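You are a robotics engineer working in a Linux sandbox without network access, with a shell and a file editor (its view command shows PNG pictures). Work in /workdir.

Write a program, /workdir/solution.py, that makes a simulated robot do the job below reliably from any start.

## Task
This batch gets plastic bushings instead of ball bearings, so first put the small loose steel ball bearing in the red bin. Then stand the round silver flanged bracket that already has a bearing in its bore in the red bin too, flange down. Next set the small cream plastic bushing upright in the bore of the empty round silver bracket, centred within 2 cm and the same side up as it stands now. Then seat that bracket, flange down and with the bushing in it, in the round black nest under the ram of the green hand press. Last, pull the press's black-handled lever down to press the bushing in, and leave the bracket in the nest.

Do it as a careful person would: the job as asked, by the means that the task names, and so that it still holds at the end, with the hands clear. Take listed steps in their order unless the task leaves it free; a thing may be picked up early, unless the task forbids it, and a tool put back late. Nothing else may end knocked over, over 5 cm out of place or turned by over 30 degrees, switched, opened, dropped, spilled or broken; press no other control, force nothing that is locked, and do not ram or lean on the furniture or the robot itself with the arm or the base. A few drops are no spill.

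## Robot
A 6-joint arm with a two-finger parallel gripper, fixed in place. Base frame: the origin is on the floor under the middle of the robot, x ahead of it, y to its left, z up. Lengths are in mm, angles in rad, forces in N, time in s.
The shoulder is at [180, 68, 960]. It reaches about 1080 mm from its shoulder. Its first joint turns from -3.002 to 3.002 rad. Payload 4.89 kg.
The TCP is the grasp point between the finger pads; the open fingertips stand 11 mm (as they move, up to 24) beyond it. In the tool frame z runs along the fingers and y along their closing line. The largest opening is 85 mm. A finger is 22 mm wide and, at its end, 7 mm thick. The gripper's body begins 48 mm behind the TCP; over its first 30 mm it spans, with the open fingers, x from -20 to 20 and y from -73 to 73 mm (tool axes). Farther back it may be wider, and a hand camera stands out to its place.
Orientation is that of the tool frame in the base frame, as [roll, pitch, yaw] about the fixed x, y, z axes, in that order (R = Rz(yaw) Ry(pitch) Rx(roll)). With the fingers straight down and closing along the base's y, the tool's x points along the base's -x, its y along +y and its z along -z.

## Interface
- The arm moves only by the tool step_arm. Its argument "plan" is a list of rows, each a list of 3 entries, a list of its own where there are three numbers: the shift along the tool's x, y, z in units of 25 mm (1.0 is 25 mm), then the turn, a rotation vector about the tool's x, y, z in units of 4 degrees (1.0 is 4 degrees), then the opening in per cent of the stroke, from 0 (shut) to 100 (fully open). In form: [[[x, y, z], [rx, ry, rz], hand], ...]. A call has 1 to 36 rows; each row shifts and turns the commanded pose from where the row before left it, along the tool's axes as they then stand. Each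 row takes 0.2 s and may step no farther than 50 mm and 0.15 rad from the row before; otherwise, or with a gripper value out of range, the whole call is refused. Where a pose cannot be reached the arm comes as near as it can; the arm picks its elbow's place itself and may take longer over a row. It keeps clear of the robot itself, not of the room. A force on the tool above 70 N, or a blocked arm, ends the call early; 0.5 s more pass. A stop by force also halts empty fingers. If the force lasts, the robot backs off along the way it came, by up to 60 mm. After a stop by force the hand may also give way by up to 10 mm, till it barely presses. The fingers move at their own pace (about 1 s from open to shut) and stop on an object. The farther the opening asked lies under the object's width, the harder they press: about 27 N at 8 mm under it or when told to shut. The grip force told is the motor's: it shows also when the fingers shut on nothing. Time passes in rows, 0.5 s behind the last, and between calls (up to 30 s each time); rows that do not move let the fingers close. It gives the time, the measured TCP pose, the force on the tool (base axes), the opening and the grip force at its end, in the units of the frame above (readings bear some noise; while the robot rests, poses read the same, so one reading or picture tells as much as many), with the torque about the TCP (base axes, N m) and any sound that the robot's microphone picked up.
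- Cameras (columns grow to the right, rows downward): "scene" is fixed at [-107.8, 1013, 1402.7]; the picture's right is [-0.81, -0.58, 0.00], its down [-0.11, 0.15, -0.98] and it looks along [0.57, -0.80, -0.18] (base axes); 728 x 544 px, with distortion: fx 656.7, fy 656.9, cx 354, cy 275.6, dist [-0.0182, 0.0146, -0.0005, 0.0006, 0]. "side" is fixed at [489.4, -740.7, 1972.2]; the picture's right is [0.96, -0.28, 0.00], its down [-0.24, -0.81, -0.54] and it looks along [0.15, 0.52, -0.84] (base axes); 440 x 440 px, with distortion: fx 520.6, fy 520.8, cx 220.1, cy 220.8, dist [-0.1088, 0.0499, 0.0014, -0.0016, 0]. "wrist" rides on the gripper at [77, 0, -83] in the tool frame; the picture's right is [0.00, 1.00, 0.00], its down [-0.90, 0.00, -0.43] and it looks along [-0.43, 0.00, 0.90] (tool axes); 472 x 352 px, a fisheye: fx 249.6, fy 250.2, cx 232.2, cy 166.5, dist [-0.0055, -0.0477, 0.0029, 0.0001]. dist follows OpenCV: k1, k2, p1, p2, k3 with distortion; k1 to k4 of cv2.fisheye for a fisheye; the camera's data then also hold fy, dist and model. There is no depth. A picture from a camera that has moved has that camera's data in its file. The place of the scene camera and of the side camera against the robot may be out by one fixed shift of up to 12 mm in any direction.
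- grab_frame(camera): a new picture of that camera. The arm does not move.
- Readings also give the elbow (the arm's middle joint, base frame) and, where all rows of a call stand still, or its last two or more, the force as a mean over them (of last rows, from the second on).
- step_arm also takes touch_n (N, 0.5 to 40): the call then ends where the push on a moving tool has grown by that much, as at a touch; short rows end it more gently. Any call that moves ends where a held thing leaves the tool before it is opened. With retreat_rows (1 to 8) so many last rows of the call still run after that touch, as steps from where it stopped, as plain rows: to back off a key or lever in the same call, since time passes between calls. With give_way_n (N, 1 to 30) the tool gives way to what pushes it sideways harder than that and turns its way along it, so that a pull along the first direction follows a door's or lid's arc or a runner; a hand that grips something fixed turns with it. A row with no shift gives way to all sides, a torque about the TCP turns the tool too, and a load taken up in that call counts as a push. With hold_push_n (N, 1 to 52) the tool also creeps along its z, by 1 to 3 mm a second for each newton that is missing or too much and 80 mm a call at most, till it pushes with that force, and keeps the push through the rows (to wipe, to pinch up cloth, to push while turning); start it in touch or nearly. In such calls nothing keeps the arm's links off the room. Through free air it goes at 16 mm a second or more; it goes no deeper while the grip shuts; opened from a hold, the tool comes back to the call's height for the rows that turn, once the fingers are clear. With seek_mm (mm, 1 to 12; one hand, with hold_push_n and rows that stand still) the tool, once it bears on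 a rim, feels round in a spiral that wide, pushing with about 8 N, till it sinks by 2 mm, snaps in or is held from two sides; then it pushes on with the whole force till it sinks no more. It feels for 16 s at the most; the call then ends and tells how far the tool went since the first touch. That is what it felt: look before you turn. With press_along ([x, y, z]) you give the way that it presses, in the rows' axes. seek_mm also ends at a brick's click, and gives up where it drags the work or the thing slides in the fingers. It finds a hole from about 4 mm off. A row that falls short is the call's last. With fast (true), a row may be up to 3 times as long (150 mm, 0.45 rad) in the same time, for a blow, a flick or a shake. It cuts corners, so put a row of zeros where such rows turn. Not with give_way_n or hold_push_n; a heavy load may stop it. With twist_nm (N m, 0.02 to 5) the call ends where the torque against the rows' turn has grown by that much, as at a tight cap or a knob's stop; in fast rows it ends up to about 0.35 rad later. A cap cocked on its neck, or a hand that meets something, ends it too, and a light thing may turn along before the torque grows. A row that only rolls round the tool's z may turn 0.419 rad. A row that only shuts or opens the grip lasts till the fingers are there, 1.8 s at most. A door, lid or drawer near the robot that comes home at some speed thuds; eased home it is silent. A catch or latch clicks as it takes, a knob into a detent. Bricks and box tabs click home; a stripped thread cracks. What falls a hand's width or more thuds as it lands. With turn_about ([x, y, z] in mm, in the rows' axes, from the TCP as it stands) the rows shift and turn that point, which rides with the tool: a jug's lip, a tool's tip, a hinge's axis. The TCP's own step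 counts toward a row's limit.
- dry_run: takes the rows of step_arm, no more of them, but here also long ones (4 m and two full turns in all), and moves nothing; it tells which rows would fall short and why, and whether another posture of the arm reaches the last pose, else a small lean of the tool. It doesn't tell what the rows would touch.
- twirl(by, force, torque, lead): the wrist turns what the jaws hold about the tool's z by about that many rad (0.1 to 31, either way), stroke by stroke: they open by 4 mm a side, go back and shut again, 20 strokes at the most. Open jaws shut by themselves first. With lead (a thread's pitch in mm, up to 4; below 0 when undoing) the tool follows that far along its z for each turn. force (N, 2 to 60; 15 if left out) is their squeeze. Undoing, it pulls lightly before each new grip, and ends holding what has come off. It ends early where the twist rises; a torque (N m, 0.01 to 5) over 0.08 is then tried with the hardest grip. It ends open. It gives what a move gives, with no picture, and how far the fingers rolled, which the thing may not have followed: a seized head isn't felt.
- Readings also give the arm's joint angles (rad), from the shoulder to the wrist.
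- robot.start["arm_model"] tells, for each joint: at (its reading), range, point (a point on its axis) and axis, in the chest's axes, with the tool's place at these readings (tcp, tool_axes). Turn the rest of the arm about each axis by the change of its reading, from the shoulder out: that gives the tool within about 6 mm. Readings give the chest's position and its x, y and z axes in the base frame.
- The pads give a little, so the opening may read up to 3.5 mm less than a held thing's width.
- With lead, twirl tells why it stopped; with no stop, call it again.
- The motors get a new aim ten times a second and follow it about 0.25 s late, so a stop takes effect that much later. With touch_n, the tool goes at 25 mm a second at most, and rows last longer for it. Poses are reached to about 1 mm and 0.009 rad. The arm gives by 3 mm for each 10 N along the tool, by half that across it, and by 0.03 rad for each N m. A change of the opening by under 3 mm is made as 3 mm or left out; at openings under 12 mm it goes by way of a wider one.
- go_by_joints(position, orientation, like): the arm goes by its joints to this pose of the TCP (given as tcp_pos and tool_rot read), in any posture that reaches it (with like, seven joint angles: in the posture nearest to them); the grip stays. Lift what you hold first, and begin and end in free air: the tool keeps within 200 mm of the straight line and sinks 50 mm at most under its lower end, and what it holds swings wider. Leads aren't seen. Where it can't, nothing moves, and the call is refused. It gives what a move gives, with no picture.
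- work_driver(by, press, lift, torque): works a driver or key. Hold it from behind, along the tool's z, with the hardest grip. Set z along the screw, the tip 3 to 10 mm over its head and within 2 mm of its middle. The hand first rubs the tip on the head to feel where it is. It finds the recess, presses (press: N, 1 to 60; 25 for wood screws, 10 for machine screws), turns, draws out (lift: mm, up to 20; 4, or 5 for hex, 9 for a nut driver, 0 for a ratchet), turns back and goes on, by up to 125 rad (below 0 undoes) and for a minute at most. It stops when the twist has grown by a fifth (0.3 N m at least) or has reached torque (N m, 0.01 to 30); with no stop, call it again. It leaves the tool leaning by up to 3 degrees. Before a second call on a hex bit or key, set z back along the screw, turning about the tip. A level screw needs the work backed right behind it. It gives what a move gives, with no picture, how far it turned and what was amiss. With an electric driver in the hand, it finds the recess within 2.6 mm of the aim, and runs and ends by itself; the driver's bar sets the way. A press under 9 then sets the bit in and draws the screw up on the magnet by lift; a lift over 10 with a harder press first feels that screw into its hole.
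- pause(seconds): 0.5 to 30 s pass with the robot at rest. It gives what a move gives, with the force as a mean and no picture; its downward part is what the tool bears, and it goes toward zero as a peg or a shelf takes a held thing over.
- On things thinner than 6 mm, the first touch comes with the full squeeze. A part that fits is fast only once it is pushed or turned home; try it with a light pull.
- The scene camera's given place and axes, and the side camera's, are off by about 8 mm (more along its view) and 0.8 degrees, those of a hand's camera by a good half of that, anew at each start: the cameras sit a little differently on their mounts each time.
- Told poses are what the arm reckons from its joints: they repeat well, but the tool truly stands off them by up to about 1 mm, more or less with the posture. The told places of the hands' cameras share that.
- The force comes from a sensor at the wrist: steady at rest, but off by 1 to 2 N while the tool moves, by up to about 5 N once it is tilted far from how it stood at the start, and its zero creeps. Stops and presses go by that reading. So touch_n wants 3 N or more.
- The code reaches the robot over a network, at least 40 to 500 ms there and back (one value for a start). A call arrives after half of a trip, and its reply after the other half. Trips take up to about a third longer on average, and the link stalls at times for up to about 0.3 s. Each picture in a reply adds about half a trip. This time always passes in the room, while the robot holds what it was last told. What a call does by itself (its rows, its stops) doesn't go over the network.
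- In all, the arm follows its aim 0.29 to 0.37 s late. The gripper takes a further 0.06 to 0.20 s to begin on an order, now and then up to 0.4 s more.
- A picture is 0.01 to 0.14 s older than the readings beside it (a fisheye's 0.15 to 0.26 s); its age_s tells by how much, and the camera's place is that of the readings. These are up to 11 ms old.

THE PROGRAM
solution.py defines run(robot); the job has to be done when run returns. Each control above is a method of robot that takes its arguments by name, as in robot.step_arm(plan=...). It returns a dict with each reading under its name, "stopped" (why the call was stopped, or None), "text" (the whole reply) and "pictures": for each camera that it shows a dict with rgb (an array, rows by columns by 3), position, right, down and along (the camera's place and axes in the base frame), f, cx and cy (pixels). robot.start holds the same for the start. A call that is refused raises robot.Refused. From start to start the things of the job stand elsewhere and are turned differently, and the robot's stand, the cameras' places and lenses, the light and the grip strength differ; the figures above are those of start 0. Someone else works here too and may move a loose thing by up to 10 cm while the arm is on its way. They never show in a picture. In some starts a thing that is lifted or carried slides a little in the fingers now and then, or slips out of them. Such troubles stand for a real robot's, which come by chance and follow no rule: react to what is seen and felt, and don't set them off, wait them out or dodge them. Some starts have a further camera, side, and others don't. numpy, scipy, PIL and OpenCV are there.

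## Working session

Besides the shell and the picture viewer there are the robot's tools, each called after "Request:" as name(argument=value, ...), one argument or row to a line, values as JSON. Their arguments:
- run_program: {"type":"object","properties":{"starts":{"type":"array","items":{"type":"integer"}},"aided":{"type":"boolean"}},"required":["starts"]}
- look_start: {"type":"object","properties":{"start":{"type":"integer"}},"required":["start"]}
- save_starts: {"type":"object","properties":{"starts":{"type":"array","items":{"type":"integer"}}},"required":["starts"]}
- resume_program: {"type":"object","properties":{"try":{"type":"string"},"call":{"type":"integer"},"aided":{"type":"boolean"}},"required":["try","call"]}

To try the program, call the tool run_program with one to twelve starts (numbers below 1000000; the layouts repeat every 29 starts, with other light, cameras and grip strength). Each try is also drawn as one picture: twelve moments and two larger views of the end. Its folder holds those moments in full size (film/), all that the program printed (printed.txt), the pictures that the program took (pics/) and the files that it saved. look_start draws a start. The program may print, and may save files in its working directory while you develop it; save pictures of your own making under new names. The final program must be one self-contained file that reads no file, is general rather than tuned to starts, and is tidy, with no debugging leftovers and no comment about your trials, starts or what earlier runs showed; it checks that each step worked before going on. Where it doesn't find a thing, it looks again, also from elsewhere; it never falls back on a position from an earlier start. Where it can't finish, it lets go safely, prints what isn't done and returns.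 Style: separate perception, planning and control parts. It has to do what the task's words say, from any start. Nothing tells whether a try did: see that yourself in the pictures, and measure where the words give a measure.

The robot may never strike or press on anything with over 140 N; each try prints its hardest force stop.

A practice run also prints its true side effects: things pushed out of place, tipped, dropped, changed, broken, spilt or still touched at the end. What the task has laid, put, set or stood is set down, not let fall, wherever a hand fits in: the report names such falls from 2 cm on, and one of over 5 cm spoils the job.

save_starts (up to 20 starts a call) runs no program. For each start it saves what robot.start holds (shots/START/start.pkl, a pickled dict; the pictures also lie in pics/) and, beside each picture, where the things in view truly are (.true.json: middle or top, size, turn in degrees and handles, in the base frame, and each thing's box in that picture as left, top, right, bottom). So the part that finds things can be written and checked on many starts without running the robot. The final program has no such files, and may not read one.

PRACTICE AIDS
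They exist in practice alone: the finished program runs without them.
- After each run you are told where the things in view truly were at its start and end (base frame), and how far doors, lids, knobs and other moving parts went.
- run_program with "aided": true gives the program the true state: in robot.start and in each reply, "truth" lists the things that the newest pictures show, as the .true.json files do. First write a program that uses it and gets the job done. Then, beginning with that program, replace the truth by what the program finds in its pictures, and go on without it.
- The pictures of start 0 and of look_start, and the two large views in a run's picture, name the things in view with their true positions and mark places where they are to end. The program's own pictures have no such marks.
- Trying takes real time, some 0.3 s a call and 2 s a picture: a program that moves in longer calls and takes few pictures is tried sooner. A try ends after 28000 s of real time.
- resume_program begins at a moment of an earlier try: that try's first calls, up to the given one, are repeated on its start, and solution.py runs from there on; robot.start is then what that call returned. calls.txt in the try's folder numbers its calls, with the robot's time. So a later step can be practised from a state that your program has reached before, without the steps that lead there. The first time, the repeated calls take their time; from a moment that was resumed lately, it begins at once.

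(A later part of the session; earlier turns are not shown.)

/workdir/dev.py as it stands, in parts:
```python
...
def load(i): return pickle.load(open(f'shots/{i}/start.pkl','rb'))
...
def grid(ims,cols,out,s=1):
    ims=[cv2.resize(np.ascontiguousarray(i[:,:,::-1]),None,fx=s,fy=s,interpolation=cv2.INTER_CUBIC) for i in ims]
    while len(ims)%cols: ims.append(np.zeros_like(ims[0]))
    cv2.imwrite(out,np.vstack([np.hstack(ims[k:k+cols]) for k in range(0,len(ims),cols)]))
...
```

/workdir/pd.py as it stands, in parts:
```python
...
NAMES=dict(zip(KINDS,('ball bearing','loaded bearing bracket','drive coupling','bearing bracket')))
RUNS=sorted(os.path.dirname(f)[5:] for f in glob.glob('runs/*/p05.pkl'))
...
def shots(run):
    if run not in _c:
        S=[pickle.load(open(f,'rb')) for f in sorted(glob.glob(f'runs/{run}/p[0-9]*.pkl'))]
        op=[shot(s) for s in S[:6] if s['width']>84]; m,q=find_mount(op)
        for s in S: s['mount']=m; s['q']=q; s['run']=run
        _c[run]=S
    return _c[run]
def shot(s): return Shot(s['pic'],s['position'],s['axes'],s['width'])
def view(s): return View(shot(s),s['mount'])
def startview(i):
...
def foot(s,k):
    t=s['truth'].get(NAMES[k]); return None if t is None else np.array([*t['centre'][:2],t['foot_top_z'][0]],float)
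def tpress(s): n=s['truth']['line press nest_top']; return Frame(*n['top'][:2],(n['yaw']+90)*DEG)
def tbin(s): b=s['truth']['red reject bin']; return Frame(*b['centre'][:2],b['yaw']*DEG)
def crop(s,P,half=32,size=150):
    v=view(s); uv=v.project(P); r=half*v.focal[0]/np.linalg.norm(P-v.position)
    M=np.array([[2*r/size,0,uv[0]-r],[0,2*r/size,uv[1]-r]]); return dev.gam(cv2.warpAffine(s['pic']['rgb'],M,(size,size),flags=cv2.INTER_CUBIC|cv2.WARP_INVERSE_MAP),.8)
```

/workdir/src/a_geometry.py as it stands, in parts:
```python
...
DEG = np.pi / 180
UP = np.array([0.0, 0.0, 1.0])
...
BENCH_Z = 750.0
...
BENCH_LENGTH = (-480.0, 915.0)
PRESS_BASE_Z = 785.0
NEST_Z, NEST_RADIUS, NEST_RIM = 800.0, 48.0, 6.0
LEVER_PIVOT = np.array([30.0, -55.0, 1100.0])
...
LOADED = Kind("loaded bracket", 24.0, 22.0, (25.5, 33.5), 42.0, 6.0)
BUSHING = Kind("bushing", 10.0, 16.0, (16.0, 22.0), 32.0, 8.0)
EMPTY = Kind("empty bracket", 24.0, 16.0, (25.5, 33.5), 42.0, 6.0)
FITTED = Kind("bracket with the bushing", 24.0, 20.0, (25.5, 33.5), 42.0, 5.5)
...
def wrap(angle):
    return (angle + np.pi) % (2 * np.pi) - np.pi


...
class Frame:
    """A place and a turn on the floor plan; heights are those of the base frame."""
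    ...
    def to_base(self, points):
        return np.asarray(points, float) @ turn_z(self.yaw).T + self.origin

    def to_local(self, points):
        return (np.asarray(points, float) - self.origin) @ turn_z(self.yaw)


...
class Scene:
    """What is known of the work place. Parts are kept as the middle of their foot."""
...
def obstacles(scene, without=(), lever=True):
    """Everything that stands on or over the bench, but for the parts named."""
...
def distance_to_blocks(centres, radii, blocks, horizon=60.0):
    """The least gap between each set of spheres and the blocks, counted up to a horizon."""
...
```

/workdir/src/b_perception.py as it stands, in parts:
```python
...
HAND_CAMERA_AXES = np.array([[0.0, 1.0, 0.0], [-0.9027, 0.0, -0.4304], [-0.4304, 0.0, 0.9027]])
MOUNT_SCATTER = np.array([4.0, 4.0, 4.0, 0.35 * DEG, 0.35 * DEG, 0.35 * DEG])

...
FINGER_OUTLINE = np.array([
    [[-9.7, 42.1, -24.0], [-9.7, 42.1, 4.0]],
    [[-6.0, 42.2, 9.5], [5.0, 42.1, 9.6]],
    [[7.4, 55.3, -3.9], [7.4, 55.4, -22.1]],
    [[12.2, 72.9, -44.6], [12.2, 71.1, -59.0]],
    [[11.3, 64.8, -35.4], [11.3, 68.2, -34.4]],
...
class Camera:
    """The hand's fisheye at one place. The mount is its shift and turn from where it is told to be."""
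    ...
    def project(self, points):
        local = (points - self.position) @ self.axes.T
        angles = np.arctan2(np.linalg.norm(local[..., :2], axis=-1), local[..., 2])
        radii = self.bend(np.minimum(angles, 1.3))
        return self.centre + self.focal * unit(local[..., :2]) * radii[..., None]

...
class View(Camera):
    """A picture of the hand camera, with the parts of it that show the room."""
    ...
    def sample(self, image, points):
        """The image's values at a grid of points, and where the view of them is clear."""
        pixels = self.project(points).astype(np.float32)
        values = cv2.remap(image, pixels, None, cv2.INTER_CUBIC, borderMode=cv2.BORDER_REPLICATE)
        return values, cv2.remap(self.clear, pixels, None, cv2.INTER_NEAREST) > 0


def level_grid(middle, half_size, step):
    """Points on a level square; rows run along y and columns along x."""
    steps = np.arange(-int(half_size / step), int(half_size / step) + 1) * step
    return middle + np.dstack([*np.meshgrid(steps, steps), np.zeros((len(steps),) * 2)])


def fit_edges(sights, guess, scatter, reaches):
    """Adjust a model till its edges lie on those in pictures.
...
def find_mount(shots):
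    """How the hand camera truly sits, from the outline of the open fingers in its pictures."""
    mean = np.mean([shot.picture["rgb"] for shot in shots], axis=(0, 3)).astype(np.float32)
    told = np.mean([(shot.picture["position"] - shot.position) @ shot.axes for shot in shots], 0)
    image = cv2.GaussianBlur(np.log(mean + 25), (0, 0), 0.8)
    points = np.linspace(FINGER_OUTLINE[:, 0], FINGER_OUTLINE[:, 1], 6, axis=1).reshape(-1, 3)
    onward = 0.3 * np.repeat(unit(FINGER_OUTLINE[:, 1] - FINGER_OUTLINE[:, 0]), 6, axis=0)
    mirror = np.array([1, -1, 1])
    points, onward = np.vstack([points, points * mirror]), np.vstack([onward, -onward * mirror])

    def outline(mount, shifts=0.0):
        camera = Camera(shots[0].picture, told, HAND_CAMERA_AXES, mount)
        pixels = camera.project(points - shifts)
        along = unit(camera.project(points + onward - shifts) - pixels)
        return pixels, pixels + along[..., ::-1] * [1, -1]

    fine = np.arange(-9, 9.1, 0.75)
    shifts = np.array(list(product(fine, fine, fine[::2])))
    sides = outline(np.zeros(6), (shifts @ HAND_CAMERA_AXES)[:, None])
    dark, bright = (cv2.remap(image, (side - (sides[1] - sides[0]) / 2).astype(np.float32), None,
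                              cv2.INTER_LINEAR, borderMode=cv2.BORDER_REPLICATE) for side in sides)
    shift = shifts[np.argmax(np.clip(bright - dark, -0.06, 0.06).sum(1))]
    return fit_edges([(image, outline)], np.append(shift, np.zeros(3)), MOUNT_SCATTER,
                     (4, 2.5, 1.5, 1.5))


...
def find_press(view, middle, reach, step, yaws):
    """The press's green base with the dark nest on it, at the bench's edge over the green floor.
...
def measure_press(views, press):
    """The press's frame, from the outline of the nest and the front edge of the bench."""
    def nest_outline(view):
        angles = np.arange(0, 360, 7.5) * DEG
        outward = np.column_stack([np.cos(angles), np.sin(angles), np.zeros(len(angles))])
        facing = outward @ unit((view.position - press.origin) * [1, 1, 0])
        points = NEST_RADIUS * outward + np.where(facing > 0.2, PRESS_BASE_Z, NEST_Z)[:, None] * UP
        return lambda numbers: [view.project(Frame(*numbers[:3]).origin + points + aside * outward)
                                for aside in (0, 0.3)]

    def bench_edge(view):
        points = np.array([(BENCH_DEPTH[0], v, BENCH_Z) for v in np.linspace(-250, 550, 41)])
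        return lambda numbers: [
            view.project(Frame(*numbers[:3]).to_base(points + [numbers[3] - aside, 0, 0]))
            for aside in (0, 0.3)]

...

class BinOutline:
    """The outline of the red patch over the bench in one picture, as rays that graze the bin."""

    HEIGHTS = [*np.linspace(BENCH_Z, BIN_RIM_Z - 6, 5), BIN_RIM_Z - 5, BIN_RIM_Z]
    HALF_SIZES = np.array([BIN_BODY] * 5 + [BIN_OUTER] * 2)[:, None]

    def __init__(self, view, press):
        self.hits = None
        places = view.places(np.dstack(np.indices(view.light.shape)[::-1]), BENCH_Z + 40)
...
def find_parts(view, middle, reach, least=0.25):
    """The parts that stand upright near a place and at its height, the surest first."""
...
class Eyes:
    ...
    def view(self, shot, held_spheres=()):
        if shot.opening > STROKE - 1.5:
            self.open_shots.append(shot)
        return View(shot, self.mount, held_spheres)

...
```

```bash
cd /workdir; cut -c1-170 runs/011_start2/notes.txt; echo; cut -c1-170 runs/011_start6/notes.txt | sed -n 1,40p | tail -n +12; python - <<'E'
from pd import *
S=[pickle.load(open(f'runs/011_start17/p{j:02d}.pkl','rb')) for j in range(4)]
m,q=find_mount([shot(s) for s in S]); print(m[:3],m[3:]/DEG,q)
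mean=np.mean([s['pic']['rgb'] for s in S],0).astype(np.uint8); im=cv2.resize(dev.gam(mean),None,fx=2,fy=2,interpolation=cv2.INTER_CUBIC)
s=S[0]; told=(s['pic']['position']-s['position'])@s['axes']; print(told,np.array([s['pic'][k] for k in('right','down','along')])@s['axes'],s['pic']['f'],s['pic']['dist'])
c=Camera(s['pic'],told,HAND_CAMERA_AXES,m)
for sg in (1,-1):
    for a,b in FINGER_OUTLINE*[1,sg,1]: cv2.line(im,*[tuple(int(round(x)) for x in c.project(p)*2+.5) for p in (a,b)],(255,0,0),1)
dev.grid([im[300:]],1,'v/a.png')
E
```

```text
8 press Frame(x=np.float64(741.3342129905593), y=np.float64(-379.66239458196617), yaw=np.float64(0.025648189160309927)) (array([1.3, 0.3]), np.float64(1.47)) mount [ 5.  
10 p4 sight 230 [('bal', 0.51, [-0.3, 1.5])]
12 p5 sight 230 [('emp', 0.63, [-0.1, 1.6]), ('loa', 0.55, [0.1, 1.3]), ('bal', 0.47, [0.1, 0.6])]
14 p6 sight 230 [('bus', 0.62, [0.1, 1.1]), ('emp', 0.58, [0.3, 0.4]), ('loa', 0.49, [-0.2, 1.1]), ('bus', 0.38, [-146.4, 40.7])]
16 p7 sight 20 [('bal', 0.69, [0.3, 0.8])]
16 p7 sight 115 [('bal', 0.68, [0.2, 0.9])]
18 p8 sight 20 [('emp', 0.72, [0.1, 0.6])]
18 p8 sight 115 [('emp', 0.72, [0.2, 0.5]), ('bus', 0.45, [2.1, 2.0]), ('bus', 0.37, [-143.0, -26.7]), ('bus', 0.3, [-143.8, 29.3])]
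20 p9 sight 20 [('loa', 0.67, [0.4, 0.6])]
20 p9 sight 115 [('loa', 0.67, [0.4, 0.7])]
22 p10 sight 20 [('bus', 0.66, [0.4, 0.9])]
22 p10 sight 115 [('bus', 0.68, [0.5, 0.8]), ('emp', 0.66, [-0.1, 0.2])]
22 press Frame(x=np.float64(740.9631675905099), y=np.float64(-379.24862485930515), yaw=np.float64(0.026619335455899572)) (array([1. , 0.8]), np.float64(1.53)) mount [ 4.9
24 p11 sight 20 [('bal', 0.68, [-0.1, 0.2])]
28 p12 sight 12 [('bal', 0.65, [0.1, 0.5])]
32 took ball bearing 22.0 tilt 0
36 touch ball bearing 0.4
40 p14 sight 20 [('bal', 0.54, [-0.0, -0.3])]
42 p15 sight 20 [('loa', 0.63, [0.2, 0.4])]
46 p16 sight 12 [('loa', 0.58, [-0.0, -0.2])]
50 took loaded bracket 30.0 tilt 8
54 touch loaded bracket 0.3
58 p18 sight 20 [('loa', 0.64, [0.6, 0.4])]
60 p19 sight 20 [('emp', 0.72, [0.0, 0.3])]
62 p20 sight 20 [('bus', 0.59, [0.6, 0.9])]
66 p21 sight 12 [('bus', 0.51, [-0.8, 0.6])]
70 took bushing 19.6 tilt 0
72 p22 sight 12 [('emp', 0.64, [-0.2, 0.3])]
78 touch bushing 1.3
82 p23 sight 20 [('bra', 0.68, [-0.0, 0.6])]
84 p24 sight 20 [('bra', 0.69, [-0.1, 0.6])]
88 p25 sight 12 [('bra', 0.47, [0.2, 0.4])]
92 took bracket with the bushing 30.8 tilt 45
99 touch bracket with the bushing 0.2
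103 p26 sight 20 [('bra', 0.37, [-0.5, 0.2])]
107 handle 27.2 [-12.5, -1.3, -1.8] -0.0
109 handle 27.6 [-10.3, 7.5, 19.3] 91.5
114 p27 sight 20 [('bra', 0.35, [-0.6, 0.4])]

22 p10 sight 115 [('bal', 0.67, [0.2, -0.4]), ('emp', 0.63, [0.7, -0.7])]
22 press Frame(x=np.float64(790.4629198291979), y=np.float64(-430.55297760705514), yaw=np.float64(-0.001988235708981792)) (array([ 0.5, -0.6]), np.float64(-0.11)) mount [
24 p11 sight 20 [('bal', 0.69, [-0.6, -0.3])]
28 p12 sight 12 [('bal', 0.51, [-0.6, -0.5])]
32 took ball bearing 21.3 tilt 0
36 touch ball bearing 1.2
40 p14 sight 20 [('bal', 0.63, [0.4, -0.4])]
42 p15 sight 20 [('loa', 0.45, [0.4, -1.0])]
47 p16 sight 12 [('loa', 0.65, [-0.8, 0.1])]
51 took loaded bracket 28.9 tilt -30
55 touch loaded bracket 3.2
59 p18 sight 20 [('emp', 0.54, [179.0, 183.1])]
59 p18 sight 115 [('emp', 0.58, [179.0, 183.1]), ('bal', 0.58, [0.1, -0.5]), ('bus', 0.33, [209.8, 224.9])]
61 p19 sight 20 [('emp', 0.54, [178.7, 183.1])]
61 p19 sight 115 [('bal', 0.6, [0.1, -0.5]), ('emp', 0.59, [178.9, 183.1]), ('bus', 0.33, [210.0, 224.9])]
63 p20 sight 20 []
63 p20 sight 115 [('loa', 0.64, [-0.5, -0.1])]
65 p21 sight 230 [('emp', 0.66, [178.7, 183.6]), ('bal', 0.63, [-1.1, -0.8]), ('bus', 0.35, [159.4, 203.7]), ('bus', 0.33, [158.6, 339.2])]
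67 p22 sight 20 []
67 p22 sight 115 [('loa', 0.61, [-0.4, -0.6])]
69 p23 sight 20 []
69 p23 sight 115 [('emp', 0.55, [178.5, 183.0]), ('bal', 0.47, [0.3, -0.5])]
71 p24 sight 230 [('emp', 0.5, [179.0, 184.0]), ('bal', 0.34, [-0.8, -1.9])]
73 p25 sight 230 [('bus', 0.78, [0.6, -0.1]), ('bra', 0.58, [0.2, 0.1])]
75 p26 sight 230 [('loa', 0.65, [-0.3, -2.0]), ('emp', 0.59, [-0.2, -0.6]), ('bal', 0.36, [0.0, -0.6])]
77 p27 sight 230 [('loa', 0.67, [-0.5, -1.3]), ('bal', 0.4, [-0.7, 0.1]), ('bal', 0.29, [-39.8, 18.2]), ('bus', 0.28, [136.4, 334.5])]
79 p28 sight 20 []
79 p28 sight 115 [('bal', 0.67, [0.3, -0.3]), ('loa', 0.66, [-0.5, -1.0]), ('bal', 0.27, [-67.8, 38.1])]
81 p29 sight 20 []
[11.79 -0.29  6.67] [-0.9  -0.47  1.35] 0.5415586
[ 77.07   0.05 -83.15] [[ 0.    1.    0.  ]
 [-0.9   0.   -0.43]
 [-0.43  0.    0.9 ]] 249.6 [-0.01 -0.05  0.    0.  ]
```

View /workdir/v/a.png

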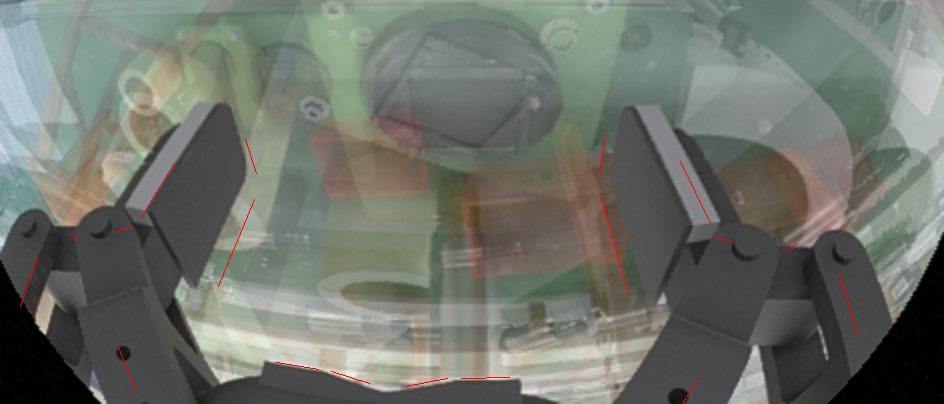

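```bash
cd /workdir && python - <<'E'
s=open('src/b_perception.py').read()
s=s.replace('''    fine = np.arange(-9, 9.1, 0.75)
    shifts = np.array(list(product(fine, fine, fine[::2])))
''','''    across, along = np.arange(-14, 14.1, 0.8), np.arange(-21, 21.1, 1.5)
    shifts = np.array(list(product(across, across, along)))
''').replace("np.array([4.0, 4.0, 4.0, 0.35 * DEG","np.array([4.0, 4.0, 6.0, 0.35 * DEG")
open('src/b_perception.py','w').write(s)
s=open('pd.py').read()
s=s.replace("S=[pickle.load(open(f,'rb')) for f in sorted(glob.glob(f'runs/{run}/p[0-9]*.pkl'))]","S=[pickle.load(open(f,'rb')) for f in sorted(glob.glob(f'runs/{run}/p[0-9]*.pkl'),key=lambda f:(len(f),f))[:140]]")
s=s.replace("def view(s): return View(shot(s),s['mount'])","def view(s): return View(shot(s),s['mount'],s.get('held',()))")
s=s.replace("def tpress(s): n=s['truth']['line press nest_top']","def tpress(s): n=s['truth'].get('line press nest_top') or shots(s['run'])[3]['truth']['line press nest_top']")
open('pd.py','w').write(s)
E
python - <<'E'
from pd import *
for r in RUNS:
    S=shots(r); t0=time.time(); m,q=find_mount([shot(s) for s in S[:4]]); print(r,m[:3],m[3:]/DEG,round(q,2),'|',(S[0]['mount']-m)[:3],round(S[0]['q'],2),'%.1fs'%(time.time()-t0))
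S=shots('011_start2'); s=S[1]; v=view(s); T=tpress(s); im=cv2.resize(dev.gam(s['pic']['rgb']),None,fx=2,fy=2,interpolation=cv2.INTER_CUBIC)
for F,c in ((T,(255,0,0)),(Frame(741,-379.3,.0266),(255,255,0))):
    for p in v.project(F.to_base([(-90,y,750) for y in np.linspace(-250,550,41)])): cv2.circle(im,tuple(int(round(x)) for x in p*2+.5),1,c,-1)
dev.grid([im[:420]],1,'v/a.png')
print(find_press(view(S[0]),np.array([60.,0,0]),1150,10,np.arange(0,360,5)*DEG)); print(find_press(v,T.origin,70,4,np.arange(-7,8)*DEG),T)
E
```

```text
Traceback (most recent call last):
  File "<stdin>", line 3, in <module>
  File "/workdir/pd.py", line 10, in shots
    op=[shot(s) for s in S[:6] if s['width']>84]; m,q=find_mount(op)
                                                      ~~~~~~~~~~^^^^
  File "b_perception", line 149, in find_mount
  File "b_perception", line 149, in <genexpr>
cv2.error: OpenCV(4.12.0) /io/opencv/modules/imgproc/src/imgwarp.cpp:1713: error: (-215:Assertion failed) dst.cols < SHRT_MAX && dst.rows < SHRT_MAX && src.cols < SHRT_MAX && src.rows < SHRT_MAX in function 'remap'
```

View /workdir/v/a.png

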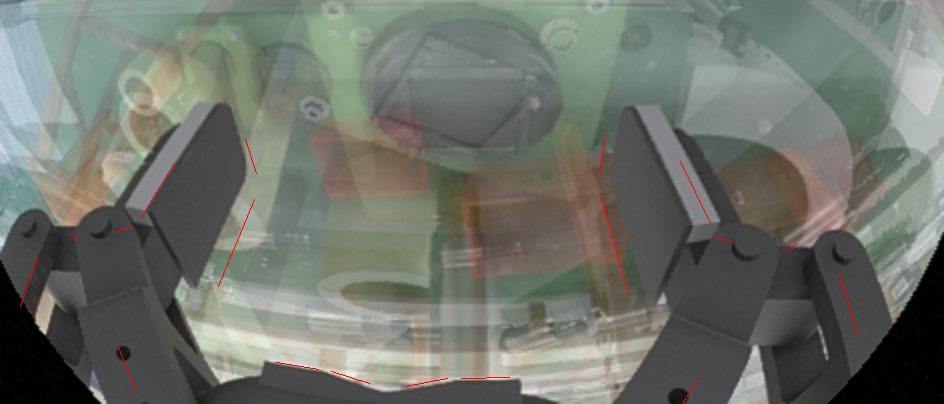

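```bash
cd /workdir && python - <<'E'
s=open('src/b_perception.py').read()
a=s.index('    across, along = np.arange(-14'); b=s.index('    return fit_edges([(image, outline)]')
s=s[:a]+'''    def contrast(shifts):
        sides = outline(np.zeros(6), (shifts @ HAND_CAMERA_AXES)[:, None])
        dark, bright = (cv2.remap(image, (side - (sides[1] - sides[0]) / 2).astype(np.float32), None,
                                  cv2.INTER_LINEAR, borderMode=cv2.BORDER_REPLICATE) for side in sides)
        return np.clip(bright - dark, -0.06, 0.06).sum(1)

    across = np.arange(-14, 14.1, 0.7)
    shifts = np.array(list(product(across, across, np.arange(-21, 21.1, 1.5))))
    shift = shifts[np.argmax(np.concatenate([contrast(some) for some in np.array_split(shifts, 20)]))]
'''+s[b:]
open('src/b_perception.py','w').write(s)
E
cat > /tmp/t.py <<'E'
from pd import *
for r in RUNS:
    S=shots(r); t0=time.time(); m,q=find_mount([shot(s) for s in S[:4]]); print(r,m[:3],m[3:]/DEG,round(q,2),'|',(S[0]['mount']-m)[:3],round(S[0]['q'],2),'%.1fs'%(time.time()-t0))
S=shots('011_start2'); s=S[1]; v=view(s); T=tpress(s); im=cv2.resize(dev.gam(s['pic']['rgb']),None,fx=2,fy=2,interpolation=cv2.INTER_CUBIC)
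for F,c in ((T,(255,0,0)),(Frame(741,-379.3,.0266),(255,255,0))):
    for p in v.project(F.to_base([(-90,y,750) for y in np.linspace(-250,550,41)])): cv2.circle(im,tuple(int(round(x)) for x in p*2+.5),1,c,-1)
dev.grid([im[:420]],1,'v/a.png')
print(find_press(View(shot(S[0]),np.zeros(6)),np.array([60.,0,0]),1150,10,np.arange(0,360,5)*DEG)); print(find_press(View(shot(S[1]),np.zeros(6)),T.origin,70,4,np.arange(-7,8)*DEG),T)
E
PYTHONPATH=. python /tmp/t.py
```

```text
Traceback (most recent call last):
  File "/tmp/t.py", line 1, in <module>
    from pd import *
  File "/workdir/pd.py", line 1, in <module>
    import glob,pickle,sys,os,time,dev
  File "/workdir/dev.py", line 1, in <module>
    import pickle, json, glob, numpy as np, cv2
ModuleNotFoundError: No module named 'cv2'
```

View /workdir/v/a.png

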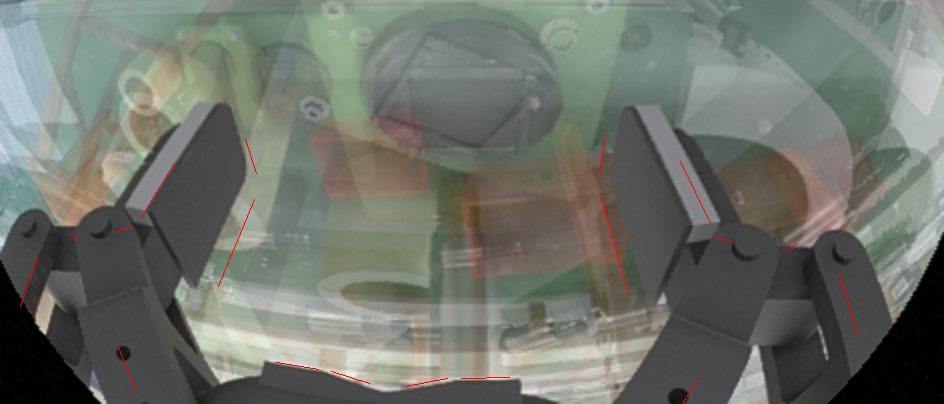

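```bash
cd /workdir && python - < /tmp/t.py
```

```text
008_start0 [ 1.4   1.91 -0.59] [ 0.48 -0.2  -0.05] 0.88 | [-0.02 -0.06  0.08] 0.95 1.7s
009_start1 [ 5.56 -0.17 -0.05] [-0.37  0.05 -0.2 ] 0.95 | [-0.03  0.08 -0.07] 0.91 1.6s
010_start15 [ 0.96  1.73 -6.84] [ 0.13 -0.35 -0.11] 0.98 | [ 0.01  0.04 -0.  ] 0.99 1.6s
010_start16 [-0.41 -0.36  4.75] [-0.11  0.3   0.09] 0.96 | [-0.17 -0.03 -0.01] 0.96 1.6s
010_start19 [ 0.4  -0.03 -6.  ] [ 0.07  0.85 -0.08] 0.98 | [-0.04 -0.01 -0.02] 0.96 1.7s
010_start23 [ 3.63  2.33 -1.64] [0.12 0.07 0.14] 0.98 | [-0.01  0.09 -0.12] 0.98 1.8s
010_start25 [-4.91 -1.91  6.92] [-0.26  0.67 -0.02] 0.93 | [ 0.03  0.03 -0.03] 0.93 1.5s
010_start5 [-1.73  9.47 -5.85] [-0.1  -0.2  -0.53] 0.96 | [-0.13 -0.01  0.04] 0.98 1.7s
011_start17 [ 8.81  6.37 12.82] [-0.05  0.2   0.08] 0.82 | [0.02 0.01 0.03] 0.79 1.7s
011_start2 [ 4.98  1.51 -3.13] [-0.82 -0.14 -0.18] 0.95 | [-0.1   0.17 -0.03] 0.9 1.6s
011_start23 [ 3.79  2.18 -1.7 ] [0.09 0.02 0.15] 0.91 | [-0.07  0.11 -0.02] 0.96 1.5s
011_start6 [-2.02  0.23 -2.28] [-0.36  0.08 -0.1 ] 0.97 | [ 0.02  0.02 -0.04] 0.96 1.5s
(Frame(x=np.float64(710.0), y=np.float64(-380.0), yaw=np.float64(0.0)), np.float64(0.8035525210348751))
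(Frame(x=np.float64(732.0), y=np.float64(-376.0), yaw=np.float64(-0.017453292519943295)), np.float64(0.7721122276379694)) Frame(x=740.0, y=-380.0, yaw=0.0)
```

View /workdir/v/a.png

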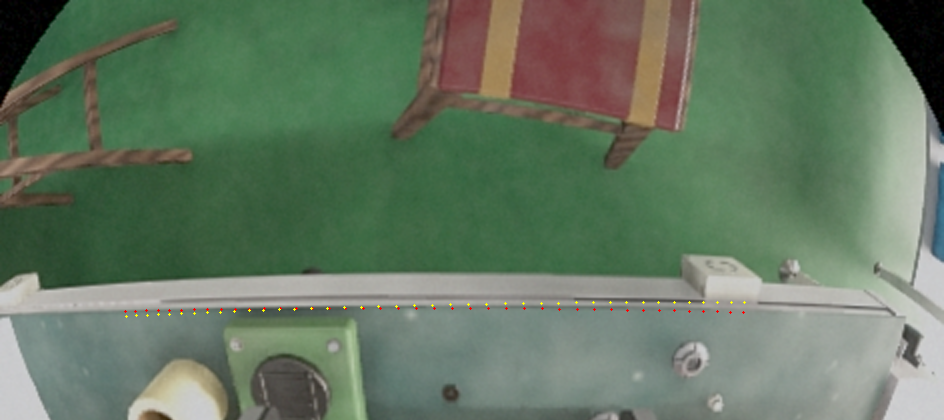

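```bash
cd /workdir && python - <<'E'
s=open('src/b_perception.py').read()
a=s.index('    def bench_edge(view):'); b=s.index('class BinOutline')
s=s[:a]+'''    def rail_edge(view):
        """The front rail's foot against the green floor, where it seems to lie at the bench's height."""
        depth = RAIL_FOOT[0]
        eye = press.to_local(view.position)
        depth += (eye[0] - depth) * (BENCH_Z - RAIL_FOOT[1]) / (eye[2] - RAIL_FOOT[1])
        points = np.array([(depth, v, BENCH_Z) for v in np.linspace(-300, 650, 61)])
        return lambda numbers: [
            view.project(Frame(*numbers[:3]).to_base(points + [numbers[3] - aside, 0, 0]))
            for aside in (0, 0.3)]

    sights = [(views[0].greenness, rail_edge(views[0]))]
    sights += [(view.greenness, nest_outline(view)) for view in views]
    numbers, met = fit_edges(sights, np.array([press.x, press.y, press.yaw, 0.0]),
                             np.array([10, 10, 3 * DEG, 6]), (12, 7, 4, 2.5, 1.5))
    print(numbers[3],end=' ')
    return Frame(*numbers[:3]), met


'''+s[b:]
open('src/b_perception.py','w').write(s)
s=open('src/a_geometry.py').read()
s=s.replace('''PRESS_BASE_Z = 785.0
''','''RAIL_FOOT = (-90.0, 630.0)     # depth and height of the lower edge of the bench's front rail
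PRESS_BASE_Z = 785.0
''')
open('src/a_geometry.py','w').write(s)
E
cat > t_press.py <<'E'
from pd import *
rng=np.random.default_rng(0)
for r in RUNS if len(sys.argv)<2 else [r for r in RUNS if r.startswith(sys.argv[1])]:
    S=shots(r); T=tpress(S[3]); o=int(S[0]['position'][2]>1400); V=[view(s) for s in S[o:o+3]]; out=[]
    G,sc=find_press(View(shot(S[o]),np.zeros(6)),T.origin,70,4,T.yaw+np.arange(-7,8)*DEG)
    for g in (G,Frame(G.x+4,G.y-4,G.yaw+1*DEG)):
        F,met=measure_press(V,g); out.append(np.r_[T.to_local(F.origin)[:2],wrap(F.yaw-T.yaw)/DEG,met])
    print(r,'rough',T.to_local(G.origin)[:2].round(),round(wrap(G.yaw-T.yaw)/DEG),round(sc,2),*out)
E
python t_press.py | sed -E 's/(\.[0-9])[0-9]{5,}/\1/g'
```

```text
0.9 1.0 008_start0 rough [8. 4.] -1 0.79 [ 0.29 -0.14 -0.03  0.69] [ 0.29 -0.12 -0.03  0.7 ]
1.8 1.9 009_start1 rough [ 4. -4.] -1 0.76 [-0.37 -1.61 -0.27  0.77] [-0.38 -1.55 -0.27  0.77]
-0.2 -2.0 010_start15 rough [8. 8.] 1 0.78 [ 1.31 -0.12  0.05  0.71] [ 1.31 -0.11  0.05  0.71]
0.8 0.8 010_start16 rough [ 8. -4.] 1 0.78 [ 1.2  -0.9  -0.03  0.72] [ 1.15 -0.9  -0.03  0.73]
2.2 2.3 010_start19 rough [ 8. -4.] -1 0.79 [ 1.03 -1.13 -0.03  0.7 ] [ 1.   -1.16 -0.03  0.7 ]
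-0.4 -1.2 010_start23 rough [ 6. -0.] 1 0.8 [-0.08 -0.54  0.02  0.74] [-0.06 -0.53  0.02  0.73]
3.4 3.6 010_start25 rough [ 8. -4.] -1 0.81 [ 0.18 -0.18 -0.07  0.75] [ 0.19 -0.18 -0.07  0.75]
-1.1 -1.0 010_start5 rough [-4. 12.] -1 0.7 [ 0.99 -1.    0.02  0.74] [ 1.   -0.93  0.01  0.76]
-1.3 -1.3 011_start17 rough [  0. -12.] 1 0.79 [ 1.39 -2.    0.05  0.73] [ 1.4  -2.05  0.05  0.72]
-2.6 -2.5 011_start2 rough [-8.  4.] -1 0.77 [ 0.84  0.87 -0.01  0.66] [ 0.86  0.88 -0.01  0.66]
-0.8 -1.4 011_start23 rough [ 6. -0.] 1 0.81 [ 0.15 -0.51 -0.08  0.71] [ 0.07 -0.51 -0.08  0.71]
-0.2 -0.1 011_start6 rough [0. 4.] -1 0.81 [ 0.52 -0.78 -0.26  0.63] [ 0.48 -0.76 -0.26  0.63]
```

```bash
cd /workdir && sed -i "/print(numbers\[3\],end=' ')/d" src/b_perception.py && python - <<'E'
import re
s=open('src/b_perception.py').read()
s=s.replace('''        points = NEST_RADIUS * outward + np.where(facing > 0.2, PRESS_BASE_Z, NEST_Z)[:, None] * UP
''','''        points = np.where(facing[:, None] > 0.2, (NEST_RADIUS - 1.3) * outward + PRESS_BASE_Z * UP,
                          NEST_RADIUS * outward + NEST_Z * UP)
''')
open('src/b_perception.py','w').write(s)
E
cat > t_feat4.py <<'E'
from pd import *
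rows=[]
for r in RUNS:
    S=shots(r); T=tpress(S[3]); seen=[]
    for j,s in enumerate(S):
        if 'red reject bin' not in s['truth'] or s['width']<25 or len(s.get('held',()))or s['tag'][:4] in('held','bin ','befo','over'): continue
        v=None; B=obstacles(Scene(T,tbin(s)))
        for k in (LOADED,EMPTY):
            P=foot(s,k)
            if P is None or s['truth'][NAMES[k]]['tilt']>3 or 'now' in s and NAMES[k] not in s['now']: continue
            d=v0=np.array(s['pic']['position'])-P; dist=np.linalg.norm(d); slope=np.arccos(d[2]/dist)/DEG
            if slope>52 or dist>300: continue
            key=np.r_[d,P]
            if any(np.abs(key-q).max()<5 for q in seen): continue
            seen.append(key); v=v or view(s)
            if not v.sample(v.light,level_grid(P+10*UP,18,6))[1].all(): continue
            if distance_to_blocks(np.linspace(P+10*UP,v.position,40)[None],np.zeros(1),B)[0]<5: continue
            f=[x for x in find_parts(v,P,8,.2) if x.kind.radius>20]
            if not f or np.linalg.norm(f[0].foot-P)>4: print('miss',r,j,k.label,round(dist),round(slope)); continue
            lab=0 if k is LOADED else 2 if foot(s,BUSHING) is not None and np.linalg.norm(foot(s,BUSHING)-P)<8 else 1
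            rows.append(dict(r=r,j=j,lab=lab,foot=f[0].foot,got=(LOADED,EMPTY,FITTED).index(f[0].kind),score=f[0].score,dist=dist,slope=slope))
pickle.dump(rows,open('/tmp/rows.pkl','wb')); print(len(rows),[sum(x['lab']==l for x in rows) for l in range(3)]); W=[x for x in rows if x['lab']!=x['got']]
print([(x['r'][-3:],x['j'],x['lab'],x['got'],round(x['dist']),round(x['slope'])) for x in W])
rng=np.random.default_rng(1); show=W[:10]+[x for l in range(3) for x in rng.choice([x for x in rows if x['lab']==l],10)]
ims=[]
for x in show:
    im=crop(shots(x['r'])[x['j']],x['foot']+12*UP,28,120); cv2.putText(im,'%d>%d'%(x['lab'],x['got']),(2,12),0,.4,(255,255,0),1); ims.append(im)
dev.grid(ims,10,'v/a.png')
E
(python t_press.py | sed 's/.*rough[^]]*\]//' > /tmp/a.txt & python t_feat4.py; wait; cat /tmp/a.txt | cut -c1-36 | paste - - -)
```

```text
124 [65, 41, 18]
[('rt6', 18, 0, 1, 206, 25), ('rt6', 23, 0, 1, 221, 25), ('rt6', 39, 0, 1, 211, 19), ('rt6', 45, 0, 1, 277, 26), ('rt6', 54, 0, 1, 211, 24), ('rt6', 69, 0, 1, 232, 32), ('rt6', 110, 0, 1, 209, 19), ('rt6', 111, 0, 1, 218, 25), ('rt6', 114, 0, 1, 185, 25)]
 -1 0.79 [-0.7   0.78 -0.04  0.8 ] [	 -1 0.76 [-0.72 -0.8  -0.27  0.82] [	 1 0.78 [0.52 0.63 0.04 0.86] [0.52 
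 1 0.78 [ 0.61 -0.31 -0.03  0.82] [ 	 -1 0.79 [ 0.48 -0.44 -0.03  0.79] [	 1 0.8 [-0.54  0.38  0.02  0.81] [-0
 -1 0.81 [-0.11  0.38 -0.08  0.8 ] [	 -1 0.7 [ 0.36 -0.23  0.01  0.84] [ 	 1 0.79 [ 0.72 -1.12  0.04  0.81] [ 
 -1 0.77 [-0.21  1.63 -0.02  0.78] [	 1 0.81 [-0.58  0.21 -0.09  0.83] [-	 -1 0.81 [-0.41 -0.18 -0.27  0.76] [
```

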